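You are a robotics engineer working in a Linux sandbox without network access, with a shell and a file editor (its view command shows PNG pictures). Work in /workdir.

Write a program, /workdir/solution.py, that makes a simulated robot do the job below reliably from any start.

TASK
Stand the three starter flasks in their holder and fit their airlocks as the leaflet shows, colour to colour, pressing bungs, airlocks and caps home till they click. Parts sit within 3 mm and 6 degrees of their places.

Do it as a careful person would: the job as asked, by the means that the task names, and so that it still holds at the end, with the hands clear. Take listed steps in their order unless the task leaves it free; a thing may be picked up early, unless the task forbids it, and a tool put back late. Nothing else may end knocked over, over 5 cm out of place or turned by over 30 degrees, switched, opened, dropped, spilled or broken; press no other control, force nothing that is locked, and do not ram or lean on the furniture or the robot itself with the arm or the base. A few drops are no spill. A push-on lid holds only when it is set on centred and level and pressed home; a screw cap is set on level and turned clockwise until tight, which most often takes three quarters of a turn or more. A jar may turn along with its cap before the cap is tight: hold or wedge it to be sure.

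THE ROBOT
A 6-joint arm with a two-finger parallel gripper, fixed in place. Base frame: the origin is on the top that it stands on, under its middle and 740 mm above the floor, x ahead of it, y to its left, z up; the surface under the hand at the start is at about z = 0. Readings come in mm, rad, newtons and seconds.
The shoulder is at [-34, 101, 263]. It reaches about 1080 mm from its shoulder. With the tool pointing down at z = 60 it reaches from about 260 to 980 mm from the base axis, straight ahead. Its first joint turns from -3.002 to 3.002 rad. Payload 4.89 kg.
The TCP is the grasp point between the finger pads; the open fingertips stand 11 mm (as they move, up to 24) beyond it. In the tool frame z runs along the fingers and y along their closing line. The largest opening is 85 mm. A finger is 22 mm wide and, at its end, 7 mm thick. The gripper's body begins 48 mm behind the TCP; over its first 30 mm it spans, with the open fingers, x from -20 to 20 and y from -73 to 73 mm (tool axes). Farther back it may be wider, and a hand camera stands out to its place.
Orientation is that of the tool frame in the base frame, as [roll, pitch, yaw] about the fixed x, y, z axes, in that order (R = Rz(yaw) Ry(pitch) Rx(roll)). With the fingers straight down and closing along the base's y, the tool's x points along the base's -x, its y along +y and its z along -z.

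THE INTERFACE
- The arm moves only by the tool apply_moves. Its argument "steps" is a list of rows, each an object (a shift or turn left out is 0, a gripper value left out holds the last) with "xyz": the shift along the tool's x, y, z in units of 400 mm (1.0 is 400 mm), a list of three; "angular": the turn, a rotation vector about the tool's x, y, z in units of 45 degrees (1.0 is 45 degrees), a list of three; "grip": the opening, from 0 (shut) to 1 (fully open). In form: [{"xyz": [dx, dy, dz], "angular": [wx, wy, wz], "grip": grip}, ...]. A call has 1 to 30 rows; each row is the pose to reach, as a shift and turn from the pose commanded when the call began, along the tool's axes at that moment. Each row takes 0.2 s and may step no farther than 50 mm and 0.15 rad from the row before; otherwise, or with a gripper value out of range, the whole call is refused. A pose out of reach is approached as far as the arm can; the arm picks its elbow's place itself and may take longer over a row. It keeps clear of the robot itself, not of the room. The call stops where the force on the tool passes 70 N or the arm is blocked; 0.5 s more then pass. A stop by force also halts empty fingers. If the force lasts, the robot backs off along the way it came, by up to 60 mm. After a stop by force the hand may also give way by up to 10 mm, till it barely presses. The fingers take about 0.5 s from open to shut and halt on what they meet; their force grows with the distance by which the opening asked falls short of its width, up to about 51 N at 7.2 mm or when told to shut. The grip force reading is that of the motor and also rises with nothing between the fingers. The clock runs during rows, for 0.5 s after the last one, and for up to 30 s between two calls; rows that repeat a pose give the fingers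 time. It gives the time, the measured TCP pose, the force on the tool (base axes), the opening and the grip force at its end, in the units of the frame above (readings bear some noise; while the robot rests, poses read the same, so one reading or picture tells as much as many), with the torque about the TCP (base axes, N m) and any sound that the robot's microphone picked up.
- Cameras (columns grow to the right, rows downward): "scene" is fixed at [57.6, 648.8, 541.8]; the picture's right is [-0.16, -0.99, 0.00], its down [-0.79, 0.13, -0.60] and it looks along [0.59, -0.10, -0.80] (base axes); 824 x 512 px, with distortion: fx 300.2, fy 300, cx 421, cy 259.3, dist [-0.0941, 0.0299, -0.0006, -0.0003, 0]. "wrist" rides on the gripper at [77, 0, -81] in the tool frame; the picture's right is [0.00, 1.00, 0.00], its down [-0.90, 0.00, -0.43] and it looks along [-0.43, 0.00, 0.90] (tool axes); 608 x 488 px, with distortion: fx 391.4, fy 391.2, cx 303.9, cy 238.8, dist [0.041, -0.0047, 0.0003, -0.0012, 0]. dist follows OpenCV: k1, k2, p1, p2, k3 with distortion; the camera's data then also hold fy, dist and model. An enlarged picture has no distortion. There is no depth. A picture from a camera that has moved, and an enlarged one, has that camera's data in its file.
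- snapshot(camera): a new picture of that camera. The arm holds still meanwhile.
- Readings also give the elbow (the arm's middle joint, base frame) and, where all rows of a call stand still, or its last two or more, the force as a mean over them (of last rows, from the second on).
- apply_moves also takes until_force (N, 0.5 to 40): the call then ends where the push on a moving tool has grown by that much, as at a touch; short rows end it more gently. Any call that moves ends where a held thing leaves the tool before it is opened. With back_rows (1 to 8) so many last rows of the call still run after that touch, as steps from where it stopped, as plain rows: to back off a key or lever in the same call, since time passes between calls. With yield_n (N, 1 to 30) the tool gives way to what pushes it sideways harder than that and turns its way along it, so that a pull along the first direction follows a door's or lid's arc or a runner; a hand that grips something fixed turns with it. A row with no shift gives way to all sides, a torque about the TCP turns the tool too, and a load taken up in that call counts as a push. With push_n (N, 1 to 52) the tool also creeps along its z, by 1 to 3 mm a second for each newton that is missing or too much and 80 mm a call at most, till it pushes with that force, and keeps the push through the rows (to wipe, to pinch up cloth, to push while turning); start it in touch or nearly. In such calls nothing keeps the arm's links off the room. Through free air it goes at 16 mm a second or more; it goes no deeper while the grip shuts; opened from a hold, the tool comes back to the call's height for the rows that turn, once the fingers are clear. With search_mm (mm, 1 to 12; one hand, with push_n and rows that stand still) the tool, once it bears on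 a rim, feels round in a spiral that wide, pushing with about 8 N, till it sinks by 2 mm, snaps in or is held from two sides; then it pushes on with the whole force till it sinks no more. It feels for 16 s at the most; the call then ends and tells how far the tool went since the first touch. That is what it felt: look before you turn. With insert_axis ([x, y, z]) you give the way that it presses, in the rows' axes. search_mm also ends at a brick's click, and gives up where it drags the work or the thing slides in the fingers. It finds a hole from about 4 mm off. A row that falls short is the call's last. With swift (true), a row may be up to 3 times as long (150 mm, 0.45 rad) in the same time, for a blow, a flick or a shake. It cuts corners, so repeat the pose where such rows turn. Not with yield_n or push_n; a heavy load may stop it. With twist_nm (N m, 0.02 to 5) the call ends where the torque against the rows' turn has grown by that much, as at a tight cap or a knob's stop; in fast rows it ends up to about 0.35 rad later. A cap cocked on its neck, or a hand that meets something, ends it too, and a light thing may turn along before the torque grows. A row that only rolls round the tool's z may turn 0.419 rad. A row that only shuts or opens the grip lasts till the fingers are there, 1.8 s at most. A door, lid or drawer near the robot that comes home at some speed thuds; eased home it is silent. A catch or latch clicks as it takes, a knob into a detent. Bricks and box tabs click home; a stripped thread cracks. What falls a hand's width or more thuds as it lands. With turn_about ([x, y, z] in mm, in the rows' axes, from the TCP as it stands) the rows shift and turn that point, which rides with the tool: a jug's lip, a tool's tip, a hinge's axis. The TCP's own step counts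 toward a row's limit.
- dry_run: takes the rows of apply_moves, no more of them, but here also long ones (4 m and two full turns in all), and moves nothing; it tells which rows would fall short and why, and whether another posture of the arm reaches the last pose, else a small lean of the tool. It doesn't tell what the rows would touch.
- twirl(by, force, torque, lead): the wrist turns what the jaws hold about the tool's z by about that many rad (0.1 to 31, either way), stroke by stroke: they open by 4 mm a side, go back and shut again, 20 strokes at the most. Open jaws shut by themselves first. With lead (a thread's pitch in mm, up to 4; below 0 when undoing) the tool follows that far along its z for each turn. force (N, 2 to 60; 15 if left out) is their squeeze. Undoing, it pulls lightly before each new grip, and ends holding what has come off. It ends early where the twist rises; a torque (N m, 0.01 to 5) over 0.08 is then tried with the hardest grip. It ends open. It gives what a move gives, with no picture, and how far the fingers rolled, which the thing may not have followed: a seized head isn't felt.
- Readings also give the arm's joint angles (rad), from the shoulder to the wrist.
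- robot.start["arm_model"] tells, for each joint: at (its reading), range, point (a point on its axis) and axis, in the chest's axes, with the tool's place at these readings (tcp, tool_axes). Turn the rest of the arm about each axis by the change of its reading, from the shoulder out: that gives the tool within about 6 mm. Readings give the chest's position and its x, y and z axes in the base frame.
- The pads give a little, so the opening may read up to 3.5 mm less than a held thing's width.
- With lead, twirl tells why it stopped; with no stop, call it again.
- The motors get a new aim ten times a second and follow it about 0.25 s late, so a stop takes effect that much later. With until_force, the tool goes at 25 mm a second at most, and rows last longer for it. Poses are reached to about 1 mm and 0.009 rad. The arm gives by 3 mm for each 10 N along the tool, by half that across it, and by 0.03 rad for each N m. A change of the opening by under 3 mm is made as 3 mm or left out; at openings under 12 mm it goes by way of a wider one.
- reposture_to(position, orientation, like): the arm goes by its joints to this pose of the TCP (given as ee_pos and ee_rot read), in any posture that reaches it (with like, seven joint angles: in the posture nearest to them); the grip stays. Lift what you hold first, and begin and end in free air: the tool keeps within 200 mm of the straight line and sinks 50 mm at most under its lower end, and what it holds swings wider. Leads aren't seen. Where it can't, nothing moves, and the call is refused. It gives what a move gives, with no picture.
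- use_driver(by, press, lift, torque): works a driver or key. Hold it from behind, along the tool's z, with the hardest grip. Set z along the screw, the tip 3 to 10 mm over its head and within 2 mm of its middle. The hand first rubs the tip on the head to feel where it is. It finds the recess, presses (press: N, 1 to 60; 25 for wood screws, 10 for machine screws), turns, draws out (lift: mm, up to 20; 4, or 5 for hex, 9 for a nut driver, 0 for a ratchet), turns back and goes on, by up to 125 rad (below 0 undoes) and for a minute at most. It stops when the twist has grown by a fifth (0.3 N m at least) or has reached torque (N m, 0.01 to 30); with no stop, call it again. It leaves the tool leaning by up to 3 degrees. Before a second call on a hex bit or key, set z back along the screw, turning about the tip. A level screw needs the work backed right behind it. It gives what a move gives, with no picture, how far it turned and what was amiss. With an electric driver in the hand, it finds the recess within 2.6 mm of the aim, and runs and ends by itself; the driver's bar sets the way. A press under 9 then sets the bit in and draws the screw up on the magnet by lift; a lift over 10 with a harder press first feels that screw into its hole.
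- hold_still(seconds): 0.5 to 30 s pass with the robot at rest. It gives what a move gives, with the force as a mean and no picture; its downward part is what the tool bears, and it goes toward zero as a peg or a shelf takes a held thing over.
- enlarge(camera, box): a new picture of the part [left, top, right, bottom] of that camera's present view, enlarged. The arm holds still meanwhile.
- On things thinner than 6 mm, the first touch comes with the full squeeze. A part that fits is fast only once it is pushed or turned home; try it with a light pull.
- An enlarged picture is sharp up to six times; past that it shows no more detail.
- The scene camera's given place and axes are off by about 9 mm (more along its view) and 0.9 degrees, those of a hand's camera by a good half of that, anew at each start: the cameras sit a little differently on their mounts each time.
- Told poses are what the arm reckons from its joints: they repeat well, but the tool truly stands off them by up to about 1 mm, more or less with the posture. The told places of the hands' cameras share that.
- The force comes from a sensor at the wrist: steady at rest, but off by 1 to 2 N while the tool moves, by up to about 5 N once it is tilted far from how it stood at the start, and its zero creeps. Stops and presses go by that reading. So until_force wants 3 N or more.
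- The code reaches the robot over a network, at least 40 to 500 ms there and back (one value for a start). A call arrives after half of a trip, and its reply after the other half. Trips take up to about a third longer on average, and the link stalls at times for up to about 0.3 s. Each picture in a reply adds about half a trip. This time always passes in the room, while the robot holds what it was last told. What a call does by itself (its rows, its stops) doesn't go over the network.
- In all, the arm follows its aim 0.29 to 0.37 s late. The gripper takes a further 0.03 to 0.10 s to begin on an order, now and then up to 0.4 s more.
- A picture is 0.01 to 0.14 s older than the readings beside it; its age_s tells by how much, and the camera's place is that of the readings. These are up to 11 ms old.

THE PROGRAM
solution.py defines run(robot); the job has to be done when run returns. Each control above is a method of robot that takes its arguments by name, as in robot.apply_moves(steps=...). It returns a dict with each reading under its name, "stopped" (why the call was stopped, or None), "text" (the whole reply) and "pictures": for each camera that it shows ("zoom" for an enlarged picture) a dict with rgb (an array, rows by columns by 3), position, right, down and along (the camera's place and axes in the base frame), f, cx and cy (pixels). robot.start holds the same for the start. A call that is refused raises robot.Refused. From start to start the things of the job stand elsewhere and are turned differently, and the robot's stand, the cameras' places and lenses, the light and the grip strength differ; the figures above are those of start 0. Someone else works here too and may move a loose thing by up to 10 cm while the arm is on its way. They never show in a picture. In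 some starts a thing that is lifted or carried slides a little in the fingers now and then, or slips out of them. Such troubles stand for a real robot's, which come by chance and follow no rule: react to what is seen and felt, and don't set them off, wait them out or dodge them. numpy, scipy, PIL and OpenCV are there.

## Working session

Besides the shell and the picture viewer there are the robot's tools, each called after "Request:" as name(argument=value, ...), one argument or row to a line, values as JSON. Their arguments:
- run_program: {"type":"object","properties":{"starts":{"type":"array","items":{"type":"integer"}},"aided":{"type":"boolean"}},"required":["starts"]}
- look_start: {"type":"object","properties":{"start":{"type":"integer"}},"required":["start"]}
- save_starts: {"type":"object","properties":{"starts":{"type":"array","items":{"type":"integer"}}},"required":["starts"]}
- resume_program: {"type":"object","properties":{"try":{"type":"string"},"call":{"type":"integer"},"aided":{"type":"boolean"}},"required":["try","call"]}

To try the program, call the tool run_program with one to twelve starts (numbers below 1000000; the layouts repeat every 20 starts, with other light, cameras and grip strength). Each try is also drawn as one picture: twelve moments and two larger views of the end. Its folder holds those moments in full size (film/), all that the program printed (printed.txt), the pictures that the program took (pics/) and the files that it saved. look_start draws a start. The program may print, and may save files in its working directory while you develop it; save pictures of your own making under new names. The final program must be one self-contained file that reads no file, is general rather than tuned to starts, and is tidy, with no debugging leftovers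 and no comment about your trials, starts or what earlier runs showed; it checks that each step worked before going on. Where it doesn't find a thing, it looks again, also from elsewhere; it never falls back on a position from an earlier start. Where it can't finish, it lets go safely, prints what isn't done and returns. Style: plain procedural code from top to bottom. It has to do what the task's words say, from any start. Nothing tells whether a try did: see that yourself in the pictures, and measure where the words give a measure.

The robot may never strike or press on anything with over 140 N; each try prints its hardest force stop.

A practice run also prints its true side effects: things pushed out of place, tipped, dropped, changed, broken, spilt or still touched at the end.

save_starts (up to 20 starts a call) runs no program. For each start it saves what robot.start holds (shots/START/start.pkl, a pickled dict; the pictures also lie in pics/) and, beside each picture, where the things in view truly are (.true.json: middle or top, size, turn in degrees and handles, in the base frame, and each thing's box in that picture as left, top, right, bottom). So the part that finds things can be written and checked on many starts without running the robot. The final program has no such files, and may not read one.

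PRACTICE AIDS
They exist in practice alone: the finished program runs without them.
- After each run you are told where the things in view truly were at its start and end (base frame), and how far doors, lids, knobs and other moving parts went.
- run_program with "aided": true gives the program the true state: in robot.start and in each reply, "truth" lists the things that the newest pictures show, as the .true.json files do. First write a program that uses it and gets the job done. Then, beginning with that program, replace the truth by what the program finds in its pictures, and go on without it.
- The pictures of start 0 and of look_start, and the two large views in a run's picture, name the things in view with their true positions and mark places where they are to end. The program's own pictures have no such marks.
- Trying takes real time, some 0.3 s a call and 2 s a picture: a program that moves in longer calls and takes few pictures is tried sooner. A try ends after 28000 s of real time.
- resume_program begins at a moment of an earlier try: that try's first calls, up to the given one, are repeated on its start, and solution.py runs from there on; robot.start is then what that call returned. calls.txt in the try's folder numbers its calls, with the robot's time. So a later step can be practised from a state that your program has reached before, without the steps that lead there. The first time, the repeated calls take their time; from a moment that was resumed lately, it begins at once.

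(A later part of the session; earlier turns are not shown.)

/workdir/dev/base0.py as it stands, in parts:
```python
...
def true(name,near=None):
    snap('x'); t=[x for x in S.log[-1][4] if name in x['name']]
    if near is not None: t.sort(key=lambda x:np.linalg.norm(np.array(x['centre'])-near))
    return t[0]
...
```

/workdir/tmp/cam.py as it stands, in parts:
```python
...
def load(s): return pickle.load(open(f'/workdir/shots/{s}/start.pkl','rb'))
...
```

```bash
cd /workdir && cat dev/dev.py && cat tmp/lib.py && cat tmp/ed.py && cat tmp/t7.py && cat tmp/t14.py && cat tmp/t8.py && ls runs | tail -20 && nproc && free -g
```

```text
# ================================================================ development hooks (not part of the final program)
import pickle, time, os, copy
np.set_printoptions(precision=1, suppress=True, linewidth=200)
D = types.SimpleNamespace(calls=0, truth=[], n=0, verbose=VERBOSE)
NAMES = {'flask': 'taped flask', 'bung': 'bung', 'airlock': 'banded airlock', 'bell': 'white airlock bell', 'cap': 'dust cap'}

class Proxy:
    def __init__(self, robot): self.r = robot; self.start = robot.start; self.Refused = robot.Refused
    def __getattr__(self, name):
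        def call(**kw):
            D.calls += 1
            reply = getattr(self.r, name)(**kw)
            if reply.get('truth') and name == 'snapshot': D.truth = reply['truth']
            if name == 'snapshot': D.raw = reply['pictures']['wrist']
            return reply
        return call

def state():
    return copy.deepcopy({k: v for k, v in vars(S).items() if k not in ('robot', 'reply', 'faces')})

def true_of(part):
    c = [t for t in D.truth if NAMES[part['kind']] in t['name'] and (part['kind'] == 'bell' or part['colour'] in t['name'])]
    return min(c, key=lambda t: np.linalg.norm(t['centre'] - middle_of(part))) if c else None

def err(part):
    t = true_of(part)
    a = axis_of(part)
    return f"[{name_of(part)} est {middle_of(part)} tilt {np.degrees(np.arccos(min(1, a[2]))):.1f}" + (f" err {middle_of(part) - t['centre']} true tilt {t['tilt']} z {t['foot_top_z']}]" if t else "]")

def wrap(name, before=None, after=None):
    old = globals()[name]
    def new(*a, **k):
        if before: before(*a, **k)
        out = old(*a, **k)
        if after: after(out, *a, **k)
        return out
    globals()[name] = new

def say(level, *a):
    text = ' '.join(str(x) for x in a)
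    if level <= D.verbose: print(text)
    with open('full.txt', 'a') as f: f.write(text + '\n')

def on_picture(pic):
    D.n += 1
    os.makedirs('log', exist_ok=True)
    pickle.dump((D.raw, state(), D.truth), open(f'log/p{D.calls:04d}.pkl', 'wb'))

def checkpoint(tag):
    def f(part, *a):
        os.makedirs('log', exist_ok=True)
        pickle.dump(state(), open(f'log/c{D.calls:04d}.pkl', 'wb'))
        say(1, f"== {tag} {name_of(part)} {part['colour']} call {D.calls} t {S.reply['time']} cpu {time.process_time():.0f}")
    return f

def on_send(ok, poses, **k):
    extra = f" h {S.held['o']}" if S.held is not None else ''
    say(3, f"    {D.calls} t{S.reply['time']} n{len(poses)} {k or ''} p {S.p} off {S.p - S.aim_p} F {S.force} T {np.array(S.reply['torque']).round(2).tolist()} w {S.width}{extra} {S.reply.get('heard') or ''} {(S.reply['stopped'] or '')[:60]}")

def on_plan(plan, part, goals):
    if plan is None: say(2, '  plan: none for', name_of(part)); return
    g, pick, goal = plan
    say(2, f"  plan {name_of(part)}: lean {np.degrees(np.arctan2(-g['R'][0, 2], -g['R'][2, 2])):.0f} lowest {g['lowest']} cost {g['cost']:.0f}+{pick['cost']:.0f} open {pick['opening']} away {pick['away']}")

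wrap('take_picture', after=on_picture)
wrap('fit', before=checkpoint('fit'), after=lambda out, part: say(1, '  done', 'clicked' if S.clicked else 'NO CLICK', err(part)))
wrap('move_aside', before=checkpoint('aside'), after=lambda out, part: say(1, '  done', err(part)))
wrap('send', after=on_send)
wrap('plan_move', after=on_plan)
wrap('look_again', after=lambda out, part: say(2, f'  look {D.calls}: moved {out:.1f}', err(part)))
wrap('look_at_load', before=lambda part, goal: setattr(D, 'g', dict(S.grasp)),
     after=lambda out, part, goal: say(2, f'  load {D.calls}: shift', on_axis(S.grasp, S.grasp['height']) - on_axis(D.g, D.g['height']), 'turn', np.degrees(turn_vector(S.grasp['R'] @ D.g['R'].T)), err(part), *[err(c) for c in column(part['colour'])[-1:]]))
wrap('survey', after=lambda out: say(1, 'survey', S.holder['o'], S.mount[:3], np.degrees(S.mount[3:]), [f['kind'] for f in S.fixtures], 'lost', [name_of(p) for p in S.parts if p['state'] == 'lost']))
wrap('search', before=lambda part, *a: say(1, '  SEARCH', name_of(part), D.calls))

wrap('recover', before=lambda part: say(1, '  RECOVER', name_of(part), D.calls, S.p, S.width))
wrap('press_down', before=checkpoint('press'))
_run = run
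def run(robot):
    robot = Proxy(robot)
    if RESUME:
        D.calls = int(RESUME[-8:-4])
        S.robot, S.faces = robot, {}
        vars(S).update(pickle.load(open(RESUME, 'rb')))
        p, R = S.p, S.R
        S.reply = dict(robot.start)
        (experiment if "experiment" in globals() else lambda: (work(), finish()))()
    else:
        _run(robot)

def on_finish(out):
    for t in D.truth:
        if 'flask' in t['name']:
            c = t['name'].split()[0]
            say(0, 'END', c, 'tilt', t['tilt'], t['foot_top_z'], 'centre in holder', to_local(S.holder, np.array(t['centre'])) - (pocket_x(c), 0, 0), 'est', to_local(S.holder, middle_of(part_named('flask', c))) - (pocket_x(c), 0, 0))
    say(0, 'cpu', round(time.process_time()))
wrap('finish', after=on_finish)
import sys,time,pickle,os
os.chdir('/workdir')
for f in ('p1_geometry','p2_motion','p3_vision','p4_plan','p5_job'): exec(compile(open(f'dev/{f}.py').read(),f'dev/{f}.py','exec'))
np.set_printoptions(precision=2,suppress=True,linewidth=200)
def reset():
    S.camera_place=np.array([76.9,-.05,-80.2]); S.camera_axes=np.array([[0,1,0],[-.9027,0,-.4303],[-.4303,0,.9027]])
    S.held=S.grasp=None; S.clicked=False; S.opening=85.
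    S.fixtures, S.parts, S.faces, S.keep_out = [], [], {}, BENCH_GEAR + UNSEEN
    S.mount, S.mount_slack, S.cast = np.zeros(6), 7.0, np.zeros(2)
    S.random = np.random.default_rng(0)
PAL=np.array([(0,0,255),(0,255,255),(255,80,0),(255,255,255),(0,120,0),(200,0,200),(0,255,0)],np.uint8)
def overlay(pic,things=None,k=1):
    numbers,faces,looks=draw(pic,known_things() if things is None else things)
    L=cv2.resize(looks[numbers].astype(np.uint8),None,fx=k,fy=k,interpolation=0)
    im=cv2.resize(np.clip(pic['rgb'][:,:,::-1],0,255).astype(np.uint8),None,fx=k,fy=k,interpolation=cv2.INTER_CUBIC)
    e=(cv2.morphologyEx(L,cv2.MORPH_GRADIENT,np.ones((2,2)))>0)
    im[e]=(0,255,0)
    return im
def maps_im(pic):
    return np.clip(pic['maps'][...,:4]@PAL[:4].astype(np.float32)+0.25*pic['rgb'][:,:,::-1],0,255).astype(np.uint8)
def mont(ims,n,path='tmp/a.png',size=None):
    ims=[cv2.resize(i,size) if size else i for i in ims]
    while len(ims)%n: ims.append(np.zeros_like(ims[0]))
    cv2.imwrite(path,np.vstack([np.hstack(ims[i:i+n]) for i in range(0,len(ims),n)]))
NAMES={'flask':'taped flask','bung':'bung','airlock':'banded airlock','bell':'bell','cap':'dust cap'}
def true_of(part,T):
    c=[t for t in T if NAMES[part['kind']] in t['name'] and (part['kind']=='bell' or part['colour'] in t['name'])]
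    return min(c,key=lambda t:np.linalg.norm(t['centre']-middle_of(part))) if c else None
def from_truth(T):
    out={}
    for t in T:
        for k,n in NAMES.items():
            if n in t['name'] and (k!='bell' or 'white' in t['name']):
                c=t['name'].split()[0]; c='red' if c=='white' else c
                if k=='airlock':
                    if t['tilt']!=90 or t['centre'][2]!=17: continue
                    a=level(np.radians(t['yaw']-90))
                else:
                    if t['tilt']>0: continue
                    a=UP
                p=new_thing(k,c,np.array(t['centre'])-a*OUTLINE[k][0][-1]/2,align(UP,a)); p['flat']=True
                out[(t['name'],tuple(t['centre']))]=p
    return list(out.values())
def load_run(run):
    reset(); L=pickle.load(open(f'runs/{run}/log.pkl','rb')); pics=[]; T=[]
    for tag,raw,S.p,S.R,S.width,tr in L:
        pics.append(prepare(raw,tag!='scene')); T+=tr or []
    fit,S.holder=find_holder(pics[:1]); pics=pics[2:]
    grid=to_world(S.holder,grid_of((-380,-300),(400,180),0,10.))
    S.cast=np.median(top_view(pics,[chroma(p) for p in pics],grid).reshape(-1,2),0)-TABLE_CHROMA
    for p in pics: classify(p,S.cast)
    o=S.holder['o']
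    fit,S.holder=find_holder(pics,o[:2]-260,o[:2]+260,4.)
    adjust(pics,[on_table(S.holder)],(14,10,6,3,2),True); S.mount_slack=2
    return pics,T
def load_pic(run,call):
    raw,st,T=pickle.load(open(f'runs/{run}/log/p{call:04d}.pkl','rb'))
    S.faces={}; vars(S).update(st)
    return classify(prepare(raw,True),S.cast),T
def crop(im,pic,P,half,k):
    c=(project(pic,P)*k).astype(int); h=int(half*k)
    im=cv2.copyMakeBorder(im,h,h,h,h,cv2.BORDER_CONSTANT)
    c=np.clip(c,0,np.array(im.shape[1::-1])-2*h)
    return im[c[1]:c[1]+2*h,c[0]:c[0]+2*h]
def rgb_im(pic,k=1): return cv2.resize(np.clip(pic['rgb'][:,:,::-1],0,255).astype(np.uint8),None,fx=k,fy=k,interpolation=cv2.INTER_CUBIC)
def fine_overlay(pic,things,k=4,reach=None):
    im=rgb_im(pic,k)
    for thing,look,outline,pts in outlines(pic,things):
        cv2.polylines(im,[np.round(((outline+0.5)*k-0.5)*16).astype(np.int32)],True,(0,255,0) if look<BARE else (0,140,0),1,cv2.LINE_AA,4)
    if reach:
        pts,n,off=find_edges(pic,draw(pic,known_things()),things,reach)
        for p in project(pic,pts)+n*off[:,None]: cv2.circle(im,tuple(np.round(((p+0.5)*k-0.5)*16).astype(int).tolist()),24,(255,0,255),-1,cv2.LINE_AA,4)
    return im
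def load_zoom(run,call):
    raw,st,T=pickle.load(open(f'runs/{run}/log/z{call:04d}.pkl','rb'))
    S.faces={}; vars(S).update(st)
    return raw,T
class Ed:
    def __init__(s,f): s.f='/workdir/dev/'+f+'.py'; s.s=open(s.f).read()
    def rep(s,a,b):
        assert s.s.count(a)==1,(s.s.count(a),a)
        s.s=s.s.replace(a,b); open(s.f,'w').write(s.s)
    def between(s,a,b,new):
        i=s.s.index(a); j=s.s.index(b,i) if b else len(s.s)
        s.s=s.s[:i]+new+s.s[j:]; open(s.f,'w').write(s.s)
exec(open('/workdir/tmp/lib.py').read())
for s in map(int,sys.argv[1:]):
    reset(); st=pickle.load(open(f'shots/{s}/start.pkl','rb'))
    note(st); S.aim_p,S.aim_R=S.p,S.R
    fit_,S.holder=find_holder([prepare(st['pictures']['scene'],False)])
    import json,glob
    T=sum([json.load(open(f))['things'] for f in glob.glob(f'shots/{s}/pics/*.true.json')],[])
    S.parts=from_truth(T); S.keep_out=BENCH_GEAR
    for c in COLOURS:
        if not any(p['kind']=='flask' and p['colour']==c for p in S.parts): S.parts.append(dict(new_thing('flask',c,(0,0,0),np.eye(3)),state='lost'))
    print('start',s,S.holder['o'])
    for p in S.parts:
        if p['state']=='lost': continue
        t=time.time(); plan=plan_move(p,[seat_of(p)])
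        if plan is None: print('  ',name_of(p),p['o'],'NONE',time.time()-t); continue
        g,pick,goal=plan; place=plan_reach(p,release_pose(g,goal),g)
        print('  ',name_of(p),p['o'],'lean %.0f low %s cost %.0f %.0f %.0f'%(np.degrees(np.arctan2(-g['R'][0,2],-g['R'][2,2])),g['lowest'],g['cost'],pick['cost'],place['cost']),pick['opening'],'%.2fs'%(time.time()-t))
exec(open('/workdir/tmp/lib.py').read())
def why(part,pose,grasp):
    fitted = pose["state"] == "fitted"
    touching = [part] + (column(part["colour"]) if fitted else [])
    width, spins = WIDTHS[part["kind"]], np.arange(48) * np.pi / 24
    p, R = hand_pose(pose, grasp, spins)
    q=joints_for(p,R); ok=in_range(q)
    if not ok.any(): return 'range'
    f,r=clearance(q[ok],width,None,touching)
    f2,r2=clearance(q[ok],width+9,None,touching)
    i=np.argmax(np.minimum(f-2,r-7))
    return f'n{ok.sum()} f {f[i]:.1f}/{f2[i]:.1f} r {r[i]:.1f} {"OK" if plan_reach(part,pose,grasp) else ""}'
for run,c,kind,col in (('039_start23',344,'cap','blue'),('039_start24',233,'airlock','blue')):
    S.faces={}; vars(S).update(pickle.load(open(f'runs/{run}/log/c{c:04d}.pkl','rb')))
    part=part_named(kind,col); print(part['o'],to_local(S.holder,part['o']),axis_of(part),[(f['kind'],to_local(S.holder,f['o'])) for f in S.fixtures])
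    print(sorted((round(distance_to(t,to_world(part,skin(part))).min()),t['kind'],t['colour']) for t in known_things() if t is not part)[:5])
    for g in grasps_for(part,HOLDS[kind]):
        print(g['lowest'],round(np.degrees(np.arctan2(-g['R'][0, 2], -g['R'][2, 2]))),'pick',why(part,part,g),'| place',why(part,seat_of(part),g))
exec(open('/workdir/tmp/lib.py').read())
ims=[]
for c in map(int,sys.argv[2:]):
    pic,T=load_pic(sys.argv[1],c); ims.append(overlay(pic))
mont(ims,3)
032_start0
033_start0
034_start21
034_start22
034_start23
035_start24
035_start25
035_start26
036_start22
037_start22
038_start22
039_start20
039_start21
039_start23
039_start24
039_start25
039_start26
040_start21
041_start21
042_start21
2
               total        used        free      shared  buff/cache   available
Mem:               3           0           3           0           0           3
Swap:              0           0           0
```

View /workdir/start0/pics/000_scene.png

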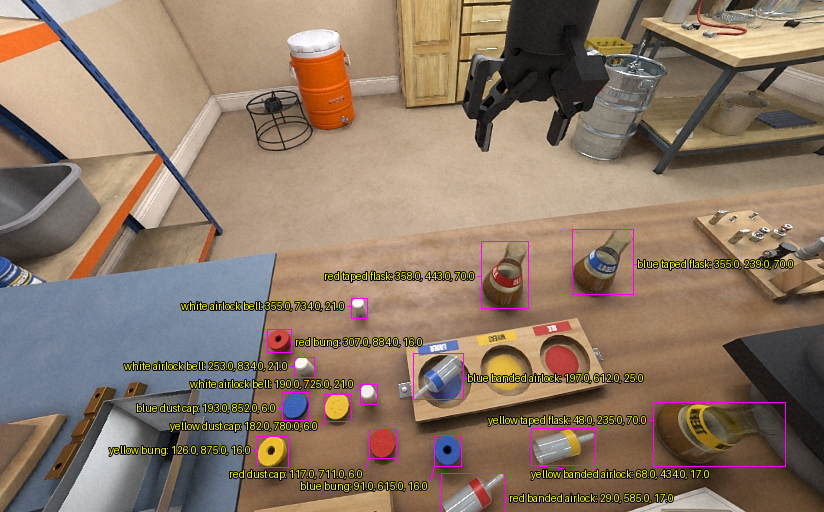

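```bash
cd /workdir && cat dev/x_exp.py; for r in 040_start21 041_start21 042_start21; do echo == $r; grep -v '^    ' runs/$r/full.txt | cut -c1-200 | head -60; done
```

```text
def experiment():
    np.set_printoptions(precision=2)
    part = part_named('flask', 'yellow')
    pick_up(part, [seat_of(part)])
    seat, place = carry(part, seat_of(part))
    bring(seat, 21)
    rest = S.force
    narrow = S.holder['R'] @ level(0.72)
    home = S.aim_p, S.aim_R
    for k in range(14):
        bring(seat, 20, -6, until_force=5)
        out = [to_local(S.holder, on_axis(part, 125))]
        push_with(15, UP, rest); push_with(25, UP, rest)
        out.append(to_local(S.holder, on_axis(part, 125)))
        slide(S.aim_p - 3.5 * narrow)
        out.append(to_local(S.holder, on_axis(part, 125)))
        F = (S.force - rest) @ S.holder['R']
        push_with(3, UP, rest); push_with(1, UP, rest)
        out.append(to_local(S.holder, on_axis(part, 125)))
        set_opening(45)
        pics = [take_picture()]
        S.held, grasp = None, S.grasp
        adjust(pics, [freedom([part], part['o'], np.eye(3), (1.5, 1.5, 0.5), (0.03, 0.03, 0))], (6, 3, 2, 2))
        t = true_of(part)
        print(k, t['yaw'], *[o[:] for o in out], 'F', F.round(), 'mid', to_local(S.holder, middle_of(part)), 'true', to_local(S.holder, np.array(t['centre'])).round(), t['tilt'])
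        set_opening(0)
        S.held = part
        S.grasp.update(o=(part["o"] - S.p) @ S.R, R=S.R.T @ part["R"])
        slide(S.aim_p + 21 * axis_of(seat))
        T = turn(np.radians(3.5) * axis_of(part))
        slide(part['o'] + T @ (S.aim_p - part['o']), T @ S.aim_R)
        look_at_load(part, seat)
        bring(seat, 21)
== 040_start21
  plan yellow flask: lean 15 lowest 113 cost 4+5 open 53.0 away [-17.5   4.7  67.6]
  look 37: moved 0.7 [yellow flask est [ 944.8 -374.1   70. ] tilt 0.0 err [-0.2 -0.1  0. ] true tilt 0 z [0.0, 140.0]]
  load 43: shift [0.2 0.1 1.5] turn [ 0.1  0.2 -0.2] [yellow flask est [ 759.4 -258.1  120.8] tilt 0.5 err [-0.6 -0.1 -1.2] true tilt 0 z [52.0, 192.0]]
== 041_start21
  plan yellow flask: lean -15 lowest 113 cost 4+5 open 53.0 away [-17.96   2.36  67.61]
  look 38: moved 0.8 [yellow flask est [ 944.93 -375.23   70.  ] tilt 0.0 err [-0.07 -1.23  0.  ] true tilt 0 z [0.0, 140.0]]
  load 44: shift [-0.5  -0.19 -0.81] turn [-0.02  0.58  0.01] [yellow flask est [ 754.45 -264.06  124.69] tilt 4.5 err [ 0.45 -0.06  0.69] true tilt 5 z [50.0, 198.0]]
== 042_start21
  plan yellow flask: lean -15 lowest 113 cost 4+5 open 53.0 away [-17.96   2.36  67.61]
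  look 38: moved 0.8 [yellow flask est [ 944.8 -375.3   70. ] tilt 0.0 err [-0.2 -1.3  0. ] true tilt 0 z [0.0, 140.0]]
  load 44: shift [ 0.42 -0.15 -0.82] turn [0.42 0.6  0.19] [yellow flask est [ 754.3  -264.08  125.52] tilt 4.2 err [ 1.3  -1.08  0.52] true tilt 4 z [52.0, 199.0]]
  load 57: shift [ 0.4  -0.11  0.48] turn [ 0.05 -0.17  0.04] [yellow flask est [ 755.53 -260.39   99.63] tilt 4.8 err [ 0.53 -0.39 -0.37] true tilt 5 z [26.0, 174.0]]
  load 70: shift [ 0.27 -0.07  0.12] turn [ 0.04  0.14 -0.03] [yellow flask est [ 756.56 -259.61   98.44] tilt 4.8 err [ 0.56 -0.61 -0.56] true tilt 5 z [24.0, 173.0]]
  load 83: shift [ 0.26 -0.1   0.39] turn [ 0.1  -0.03  0.06] [yellow flask est [ 756.21 -260.29   98.33] tilt 4.6 err [ 1.21 -0.29 -0.67] true tilt 5 z [25.0, 173.0]]
  load 96: shift [ 0.93 -0.01 -0.11] turn [ 0.27 -0.44 -0.03] [yellow flask est [ 756.01 -260.49   98.83] tilt 4.7 err [ 1.01 -0.49 -0.17] true tilt 5 z [25.0, 174.0]]
  load 109: shift [ 1.02  0.22 -1.27] turn [ 0.27 -0.4   0.07] [yellow flask est [ 756.57 -259.22   99.55] tilt 4.4 err [ 0.57 -0.22 -0.45] true tilt 5 z [26.0, 174.0]]
  load 122: shift [ 0.9   0.21 -0.95] turn [ 0.29 -0.43  0.17] [yellow flask est [ 756.25 -259.42  100.19] tilt 4.6 err [ 0.25 -0.42  0.19] true tilt 5 z [26.0, 175.0]]
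  load 135: shift [ 1.32  0.19 -0.01] turn [ 0.09 -0.64  0.04] [yellow flask est [ 755.4  -259.48   99.21] tilt 5.3 err [ 0.4  -0.48  0.21] true tilt 5 z [24.0, 174.0]]
  load 148: shift [1.36 0.33 0.21] turn [ 0.21 -0.77  0.1 ] [yellow flask est [ 756.38 -259.61   99.72] tilt 4.7 err [ 0.38  0.39 -0.28] true tilt 5 z [25.0, 175.0]]
  load 161: shift [ 1.63  0.27 -1.33] turn [ 0.25 -0.79  0.19] [yellow flask est [ 756.23 -260.54   99.87] tilt 4.6 err [ 0.23 -0.54 -0.13] true tilt 5 z [25.0, 174.0]]
  load 174: shift [ 0.47  0.01 -0.52] turn [ 0.09 -0.51  0.08] [yellow flask est [ 756.34 -259.91   99.81] tilt 4.6 err [ 0.34  0.09 -0.19] true tilt 5 z [25.0, 175.0]]
  load 187: shift [ 0.58  0.36 -0.41] turn [ 0.42 -0.15  0.18] [yellow flask est [ 754.69 -259.38  100.87] tilt 5.0 err [ 0.69 -0.38  0.87] true tilt 5 z [25.0, 175.0]]
  load 200: shift [ 0.43  0.18 -0.34] turn [ 0.35 -0.49  0.15] [yellow flask est [ 755.91 -258.6   100.59] tilt 4.5 err [-0.09 -0.6   0.59] true tilt 5 z [25.0, 174.0]]
  load 213: shift [ 0.35  0.11 -0.23] turn [ 0.4  -0.3   0.03] [yellow flask est [ 756.18 -259.68  100.21] tilt 5.0 err [ 0.18 -0.68  1.21] true tilt 5 z [24.0, 174.0]]
  load 226: shift [ 0.5   0.25 -0.25] turn [ 0.27 -0.35  0.05] [yellow flask est [ 755.55 -260.22  100.24] tilt 4.6 err [-0.45 -0.22  1.24] true tilt 5 z [25.0, 174.0]]
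```

```bash
cd /workdir && for s in 20 21 23 24 25 26; do echo == $s; grep -E '^END|^cpu' runs/039_start$s/full.txt | cut -c1-200; grep -v '^  ' runs/039_start$s/printed.txt | head -12 | cut -c1-160; done
```

```text
== 20
END red tilt 0 [6.0, 146.0] centre in holder [ 0.7 -1.7 76. ] est [ 0.4 -0.3 76.2]
END yellow tilt 5 [5.0, 153.0] centre in holder [ 2.7  1.4 79. ] est [ 2.5  1.2 79.7]
END blue tilt 3 [6.0, 151.0] centre in holder [ 1.7  2.4 79. ] est [ 1.6  2.3 77.6]
cpu 55
blue flask: it did not go in
blue airlock: it did not go in
END red tilt 0 [6.0, 146.0] centre in holder [ 0.7 -1.7 76. ] est [ 0.4 -0.3 76.2]
END yellow tilt 5 [5.0, 153.0] centre in holder [ 2.7  1.4 79. ] est [ 2.5  1.2 79.7]
END blue tilt 3 [6.0, 151.0] centre in holder [ 1.7  2.4 79. ] est [ 1.6  2.3 77.6]
cpu 55
All three flasks stand in the holder with their airlocks fitted.
== 21
END red tilt 0 [6.0, 146.0] centre in holder [-0.1 -1.2 76. ] est [-0.4 -0.7 75.5]
END yellow tilt 5 [5.0, 152.0] centre in holder [ 2.9  0.8 79. ] est [ 3.2  1.3 78.2]
END blue tilt 0 [6.0, 146.0] centre in holder [-0.1 -1.2 76. ] est [ 0.4 -0.5 76.2]
cpu 49
END red tilt 0 [6.0, 146.0] centre in holder [-0.1 -1.2 76. ] est [-0.4 -0.7 75.5]
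END yellow tilt 5 [5.0, 152.0] centre in holder [ 2.9  0.8 79. ] est [ 3.2  1.3 78.2]
END blue tilt 0 [6.0, 146.0] centre in holder [-0.1 -1.2 76. ] est [ 0.4 -0.5 76.2]
cpu 49
All three flasks stand in the holder with their airlocks fitted.
== 23
END red tilt 0 [6.0, 146.0] centre in holder [ 0.3  0.3 76. ] est [-0.4 -0.1 76.4]
END yellow tilt 5 [5.0, 153.0] centre in holder [ 3.3  2.3 79. ] est [ 3.5  1.8 78.5]
END blue tilt 0 [6.0, 146.0] centre in holder [ 1.3  0.3 76. ] est [ 0.2  0.4 76.6]
cpu 141
blue flask: it slipped from the fingers
yellow airlock: it did not go in
bell: it did not go in
bell: it did not go in
END red tilt 0 [6.0, 146.0] centre in holder [ 0.3  0.3 76. ] est [-0.4 -0.1 76.4]
END yellow tilt 5 [5.0, 153.0] centre in holder [ 3.3  2.3 79. ] est [ 3.5  1.8 78.5]
END blue tilt 0 [6.0, 146.0] centre in holder [ 1.3  0.3 76. ] est [ 0.2  0.4 76.6]
cpu 141
Not done: red cap, yellow cap, blue cap
== 24
END red tilt 0 [6.0, 146.0] centre in holder [-0.8 -0.4 76. ] est [ 0.2 -0.9 75.7]
END yellow tilt 5 [4.0, 153.0] centre in holder [ 3.2  0.6 79. ] est [ 4.1  0.1 80. ]
END blue tilt 0 [6.0, 146.0] centre in holder [ 0.2  0.6 76. ] est [ 0.8  0.2 76.7]
cpu 175
yellow flask: it does not stand well in its pocket
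yellow flask: it is not where it was seen
blue airlock: it slipped from the fingers
END red tilt 0 [6.0, 146.0] centre in holder [-0.8 -0.4 76. ] est [ 0.2 -0.9 75.7]
END yellow tilt 5 [4.0, 153.0] centre in holder [ 3.2  0.6 79. ] est [ 4.1  0.1 80. ]
END blue tilt 0 [6.0, 146.0] centre in holder [ 0.2  0.6 76. ] est [ 0.8  0.2 76.7]
cpu 175
Not done: red flask, blue airlock, red bell, yellow bell, blue bell, red cap, yellow cap, blue cap
== 25
END red tilt 0 [6.0, 146.0] centre in holder [ 0.1 -0.5 76. ] est [-1.4 -0.5 76.2]
END yellow tilt 4 [5.0, 152.0] centre in holder [ 4.1  0.7 78. ] est [ 2.6  1.1 79. ]
END blue tilt 2 [7.0, 150.0] centre in holder [-0.9 -0.2 78. ] est [-2.5  0.6 78.5]
cpu 42
END red tilt 0 [6.0, 146.0] centre in holder [ 0.1 -0.5 76. ] est [-1.4 -0.5 76.2]
END yellow tilt 4 [5.0, 152.0] centre in holder [ 4.1  0.7 78. ] est [ 2.6  1.1 79. ]
END blue tilt 2 [7.0, 150.0] centre in holder [-0.9 -0.2 78. ] est [-2.5  0.6 78.5]
cpu 42
All three flasks stand in the holder with their airlocks fitted.
== 26
END red tilt 0 [6.0, 146.0] centre in holder [ 0.6 -0.  76. ] est [ 0.4  1.4 75.9]
END yellow tilt 5 [5.0, 154.0] centre in holder [ 3.6  1.1 79. ] est [ 3.6  1.2 79.6]
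END blue tilt 0 [6.0, 146.0] centre in holder [ 0.6  0.2 76. ] est [ 0.1  0.6 76.3]
cpu 58
blue flask: it did not go in
blue flask: it did not go in
END red tilt 0 [6.0, 146.0] centre in holder [ 0.6 -0.  76. ] est [ 0.4  1.4 75.9]
END yellow tilt 5 [5.0, 154.0] centre in holder [ 3.6  1.1 79. ] est [ 3.6  1.2 79.6]
END blue tilt 0 [6.0, 146.0] centre in holder [ 0.6  0.2 76. ] est [ 0.1  0.6 76.3]
cpu 58
All three flasks stand in the holder with their airlocks fitted.
```

```bash
cd /workdir && cat runs/042_start21/printed.txt | cut -c1-220 | head -30; cat runs/041_start21/printed.txt | cut -c1-220 | head -40; cat runs/040_start21/printed.txt | cut -c1-220 | head -40; ls runs/039_start21 runs/039_start21/film; python -c "
import json;d=json.load(open('start0/pics/000_scene.true.json'));
for t in d['things']: print(t)
print([k for k in d if k!='things'])" | cut -c1-260
```

```text
0 55.0 [  6.19   6.03 137.02] [  6.22   5.11 133.31] [  5.94   4.99 133.21] [  6.4    4.16 133.39] F [ 8.  2. 22.] mid [ 2.54  1.05 78.66] true [ 3.  1. 79.] 5
1 59.0 [  5.73   5.98 139.43] [  6.11   4.73 132.82] [  5.24   5.24 132.63] [  5.57   4.59 132.81] F [ 4.  2. 19.] mid [ 2.57  1.21 77.93] true [ 3.  1. 78.] 4
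2 61.0 [  5.71   5.63 137.76] [  5.87   4.99 132.76] [  5.48   5.35 132.76] [  6.37   3.99 132.66] F [ 7.  4. 21.] mid [ 2.61  0.99 78.17] true [ 3.  1. 79.] 5
3 65.0 [  6.12   5.21 135.84] [  6.1    4.11 132.53] [  5.42   4.8  132.33] [  5.88   4.06 132.33] F [ 7.  5. 22.] mid [ 2.59  0.57 77.63] true [ 3.  1. 79.] 5
4 69.0 [  5.84   5.21 135.  ] [  6.45   5.11 133.31] [  5.08   3.7  133.39] [  5.69   3.93 133.2 ] F [ 6.  1. 21.] mid [ 1.86  0.26 77.9 ] true [ 3. -0. 80.] 5
5 72.0 [  6.19   4.4  134.47] [  6.63   4.99 133.57] [  5.34   3.61 133.86] [  5.6    3.52 133.76] F [ 9. -1. 24.] mid [ 2.18  0.06 77.59] true [ 3. -0. 79.] 5
6 76.0 [  6.79   5.02 133.3 ] [  5.77   4.76 133.1 ] [  5.68   4.68 133.1 ] [  6.44   4.23 133.01] F [11.  3. 24.] mid [ 2.76  0.75 78.18] true [ 3.  1. 79.] 5
7 80.0 [  6.2    5.41 137.14] [  5.66   5.17 132.83] [  5.27   5.45 132.83] [  5.85   4.88 132.84] F [ 6.  2. 22.] mid [ 2.62  0.82 78.36] true [ 3.  1. 79.] 5
8 84.0 [  6.61   5.36 133.12] [  5.27   5.68 132.72] [  5.11   5.72 132.72] [  5.49   5.17 133.02] F [ 8.  3. 23.] mid [ 2.24  0.91 77.18] true [ 3.  1. 79.] 5
9 87.0 [  6.62   6.01 140.98] [  6.42   5.23 133.38] [  5.53   4.66 133.48] [  5.61   4.58 133.48] F [ 4.  2. 14.] mid [ 2.52  0.86 78.47] true [ 3.  1. 79.] 5
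10 91.0 [  6.05   6.36 140.68] [  7.45   5.53 133.88] [  5.99   4.11 134.07] [  6.42   3.6  133.88] F [ 8. -3. 18.] mid [ 2.91  0.44 79.41] true [ 3.  1. 79.] 5
11 95.0 [  6.9    5.03 135.69] [  6.78   5.59 134.49] [  4.94   3.31 134.39] [  5.59   3.1  134.19] F [ 7. -1. 22.] mid [ 2.47 -0.06 79.54] true [ 3. -0. 79.] 5
12 98.0 [  6.6    5.68 134.08] [  6.1    5.5  134.18] [  5.31   5.39 134.08] [  5.79   4.91 134.18] F [10.  2. 23.] mid [ 2.91  0.91 79.18] true [ 3.  1. 79.] 5
13 103.0 [  5.83   5.67 140.48] [  6.83   5.19 134.28] [  5.55   5.19 133.99] [  6.32   4.13 134.08] F [ 7.  1. 20.] mid [ 2.89  1.29 79.11] true [ 3.  1. 78.] 5
touch F [-1.4 -0.3 -2. ] base [-2.04 -2.14  9.23] true [ 2.94  0.77 79.  ] 5 [4.0, 153.0] 55.0
0 neck [  5.96   5.01 133.57] F [ 0.9 -1.1  6.5] T [-0.04 -0.31 -0.06]
1 neck [  5.87   4.83 133.56] F [ 0.9 -1.   9.2] T [ 0.09 -0.22 -0.12]
2 neck [  5.87   4.67 133.56] F [-0.3  0.7  7.8] T [ 0.24 -0.33 -0.08]
3 neck [  5.93   4.65 133.46] F [-0.7 -0.3  6.7] T [-0.25 -0.16 -0.16]
4 neck [  5.63   4.62 133.46] F [2.1 0.4 8.8] T [-0.46  0.11 -0.36]
   F [1.1 0.8 5.9] base [-2.94 -2.8   8.89] true [ 2.94  0.77 79.  ] 5 [4.0, 153.0] 65.0
5 neck [  6.03   4.48 133.45] F [-2.  -0.5  6.6] T [-0.01 -0.1  -0.64]
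6 neck [  5.66   4.69 133.35] F [0.9 0.1 9.4] T [-0.15 -0.2  -0.59]
7 neck [  5.93   4.6  133.24] F [-0.4 -2.1  8.2] T [-0.02 -0.16 -0.51]
8 neck [  5.56   4.81 133.24] F [ 0.2 -1.   7.3] T [-0.03 -0.16 -0.44]
9 neck [  6.01   4.6  133.23] F [-1.1 -1.4  8. ] T [-0.03  0.02 -0.37]
   F [-2.1 -1.   5.1] base [-3.01 -2.93  8.75] true [ 2.94  0.77 79.  ] 5 [4.0, 153.0] 66.0
10 neck [  5.74   4.74 133.13] F [ 0.  -0.9  8.1] T [-0.06 -0.08 -0.26]
11 neck [  4.96   4.89 133.32] F [-0.3 -0.   6.9] T [-0.06  0.23 -0.25]
12 neck [  5.18   4.89 133.31] F [-2.4 -1.   8.8] T [-0.13 -0.16 -0.59]
13 neck [  5.46   4.87 133.11] F [0.5 1.4 6.9] T [-0.09 -0.15 -0.97]
14 neck [  5.89   4.74 133.01] F [ 2.  -0.4  9.6] T [ 0.1  -0.11 -0.97]
   F [1.  0.  6.7] base [-2.36 -2.48  8.46] true [ 2.94  0.77 79.  ] 5 [4.0, 153.0] 66.0
15 neck [  5.83   4.88 132.91] F [ 2.9 -2.2  8.1] T [ 0.04 -0.03 -0.78]
16 neck [  6.43   5.   133.  ] F [-1.6 -0.   7. ] T [ 0.03 -0.14 -0.78]
17 neck [  6.63   4.87 132.9 ] F [ 1.5 -0.3  8. ] T [-0.02 -0.04 -0.75]
18 neck [  6.83   5.02 132.8 ] F [ 1.8 -0.1  7.9] T [-0.06 -0.1  -0.68]
19 neck [  7.37   5.2  132.59] F [0.3 1.4 8. ] T [-0.08 -0.11 -0.61]
   F [-0.7  1.8  5.1] base [-1.32 -2.88  8.22] true [ 2.94  0.77 79.  ] 5 [5.0, 153.0] 66.0
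20 neck [  7.49   5.4  132.6 ] F [ 1.8 -0.2  7.4] T [-0.14 -0.06 -0.55]
21 neck [  7.72   5.51 132.49] F [0.8 2.7 7.8] T [-0.22 -0.18 -0.47]
22 neck [  8.     5.62 132.49] F [0.1 1.7 7.9] T [-0.04 -0.04 -0.4 ]
23 neck [  7.86   5.72 132.48] F [2.3 2.7 7.8] T [-0.27 -0.14 -0.24]
24 neck [  8.37   6.14 132.48] F [1.3 1.7 7.9] T [-0.16 -0.12 -0.19]
   F [0.3 2.1 5. ] base [-0.28 -2.32  8.07] true [ 2.94  0.77 79.  ] 5 [5.0, 153.0] 66.0
25 neck [  8.76   6.44 132.38] F [ 2.4 -0.1  7.1] T [ 0.12 -0.09 -0.45]
26 neck [  9.06   6.68 132.38] F [1.4 3.  7.3] T [-0.27 -0.12 -0.83]
27 neck [  9.08   6.98 132.28] F [ 4.1  0.6 10.2] T [-0.42 -0.11 -0.96]
28 neck [  9.54   7.49 131.98] F [0.3 2.3 7.3] T [-0.26 -0.17 -0.82]
29 neck [  9.93   7.97 131.98] F [1.9 4.2 7.7] T [-0.31 -0.26 -0.84]
   F [0.9 4.6 4.8] base [ 1.88 -0.79  7.77] true [ 1.94  0.77 79.  ] 5 [5.0, 153.0] 67.0
free F [-0.9 -0.1 -0.1] base [ 1.65 -0.3   7.53] true [ 1.94  0.77 79.  ] 5 [5.0, 153.0] 67.0
touch F [-0.8 -0.5 -2.8] T [-0.1, 0.22, -0.0] base [ 0.1 -1.3 11.4] true [-0.1 -1.2 82. ] 1 [12.0, 153.0] stopped in row 3: the force on the tool changed by as much as was asked; the commanded pose now lies on the row's 
twist 15 F [2.4 2.3 3.8] T [-0.01, -0.13, -0.46] base [ 1.3 -0.8  6.6] true [ 0.9  0.8 80. ] 3 [7.0, 153.0] 
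twist 30 F [0.4 0.7 0.6] T [0.16, -0.08, -0.04] base [1.8 0.1 0.5] true [ 1.9  1.8 79. ] 5 [4.0, 153.0] stopped in row 11: the force on the tool passed its limit at 70 N (the readings are from after the stop); the comman
twist 45 F [-1.7 -1.3 14.2] T [0.12, -0.16, -0.59] base [  1.2  -1.5 -10.6] true [ 1.9  1.8 79. ] 5 [4.0, 153.0] 
twist 58 F [ 8.9  1.8 42. ] T [0.15, -0.42, -0.91] base [  3.3   0.5 -16.3] true [ 2.9  1.8 78. ] 4 [4.0, 153.0] 
rock 0.02 F [ 4.8  7.4 39.7] T [0.2, -0.1, -0.98] base [  2.    2.2 -18.8] true [ 2.9  0.8 78. ] 4 [4.0, 153.0] 
rock -0.02 F [ 6.   6.  37.5] T [0.13, -0.41, -0.92] base [  4.9   2.2 -21. ] true [ 2.9  0.8 78. ] 4 [4.0, 153.0] 
rock 0.04 F [-1.6 -0.6  1. ] T [-0.02, -0.06, 0.05] base [  1.1  -2.7 -21. ] true [ 2.9  1.8 79. ] 5 [4.0, 154.0] stopped in row 3: the force on the tool passed its limit at 70 N (the readings are from after the stop); t
rock -0.04 F [ 6.3  1.9 34.1] T [0.23, -0.15, -0.95] base [  4.    0.6 -23.2] true [ 2.9  0.8 78. ] 4 [4.0, 153.0] 
rock 0.06 F [-7.  -1.2 33.2] T [-0.22, 0.21, -0.83] base [ -3.7  -5.  -22.2] true [ 2.9  0.8 79. ] 5 [4.0, 153.0] 
rock -0.06 F [ 7.6 10.  31.4] T [0.29, -0.03, -0.82] base [  5.6   3.9 -23.6] true [ 2.9  1.8 78. ] 5 [4.0, 153.0] 
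eased F [-6.4  1.7  5.7] T [0.19, 0.35, -0.2] base [  1.5  -3.2 -23.6] true [ 3.9  0.8 79. ] 5 [4.0, 153.0] 
free F [-0.8 -0.3 -1.1] T [0.0, -0.07, 0.0] base [  1.5  -3.2 -23.6] true [ 3.9  0.8 78. ] 4 [4.0, 153.0] 
runs/039_start21:
calls.txt
film
film.png
full.txt
log
pics
printed.txt
solution.py

runs/039_start21/film:
00_0s.png
01_24s.png
02_63s.png
03_91s.png
04_112s.png
05_145s.png
06_171s.png
07_212s.png
08_256s.png
09_326s.png
10_386s.png
11_452s.pngTraceback (most recent call last):
  File "<string>", line 2, in <module>
    import json;d=json.load(open('start0/pics/000_scene.true.json'));
                            ~~~~^^^^^^^^^^^^^^^^^^^^^^^^^^^^^^^^^^^
FileNotFoundError: [Errno 2] No such file or directory: 'start0/pics/000_scene.true.json'
```

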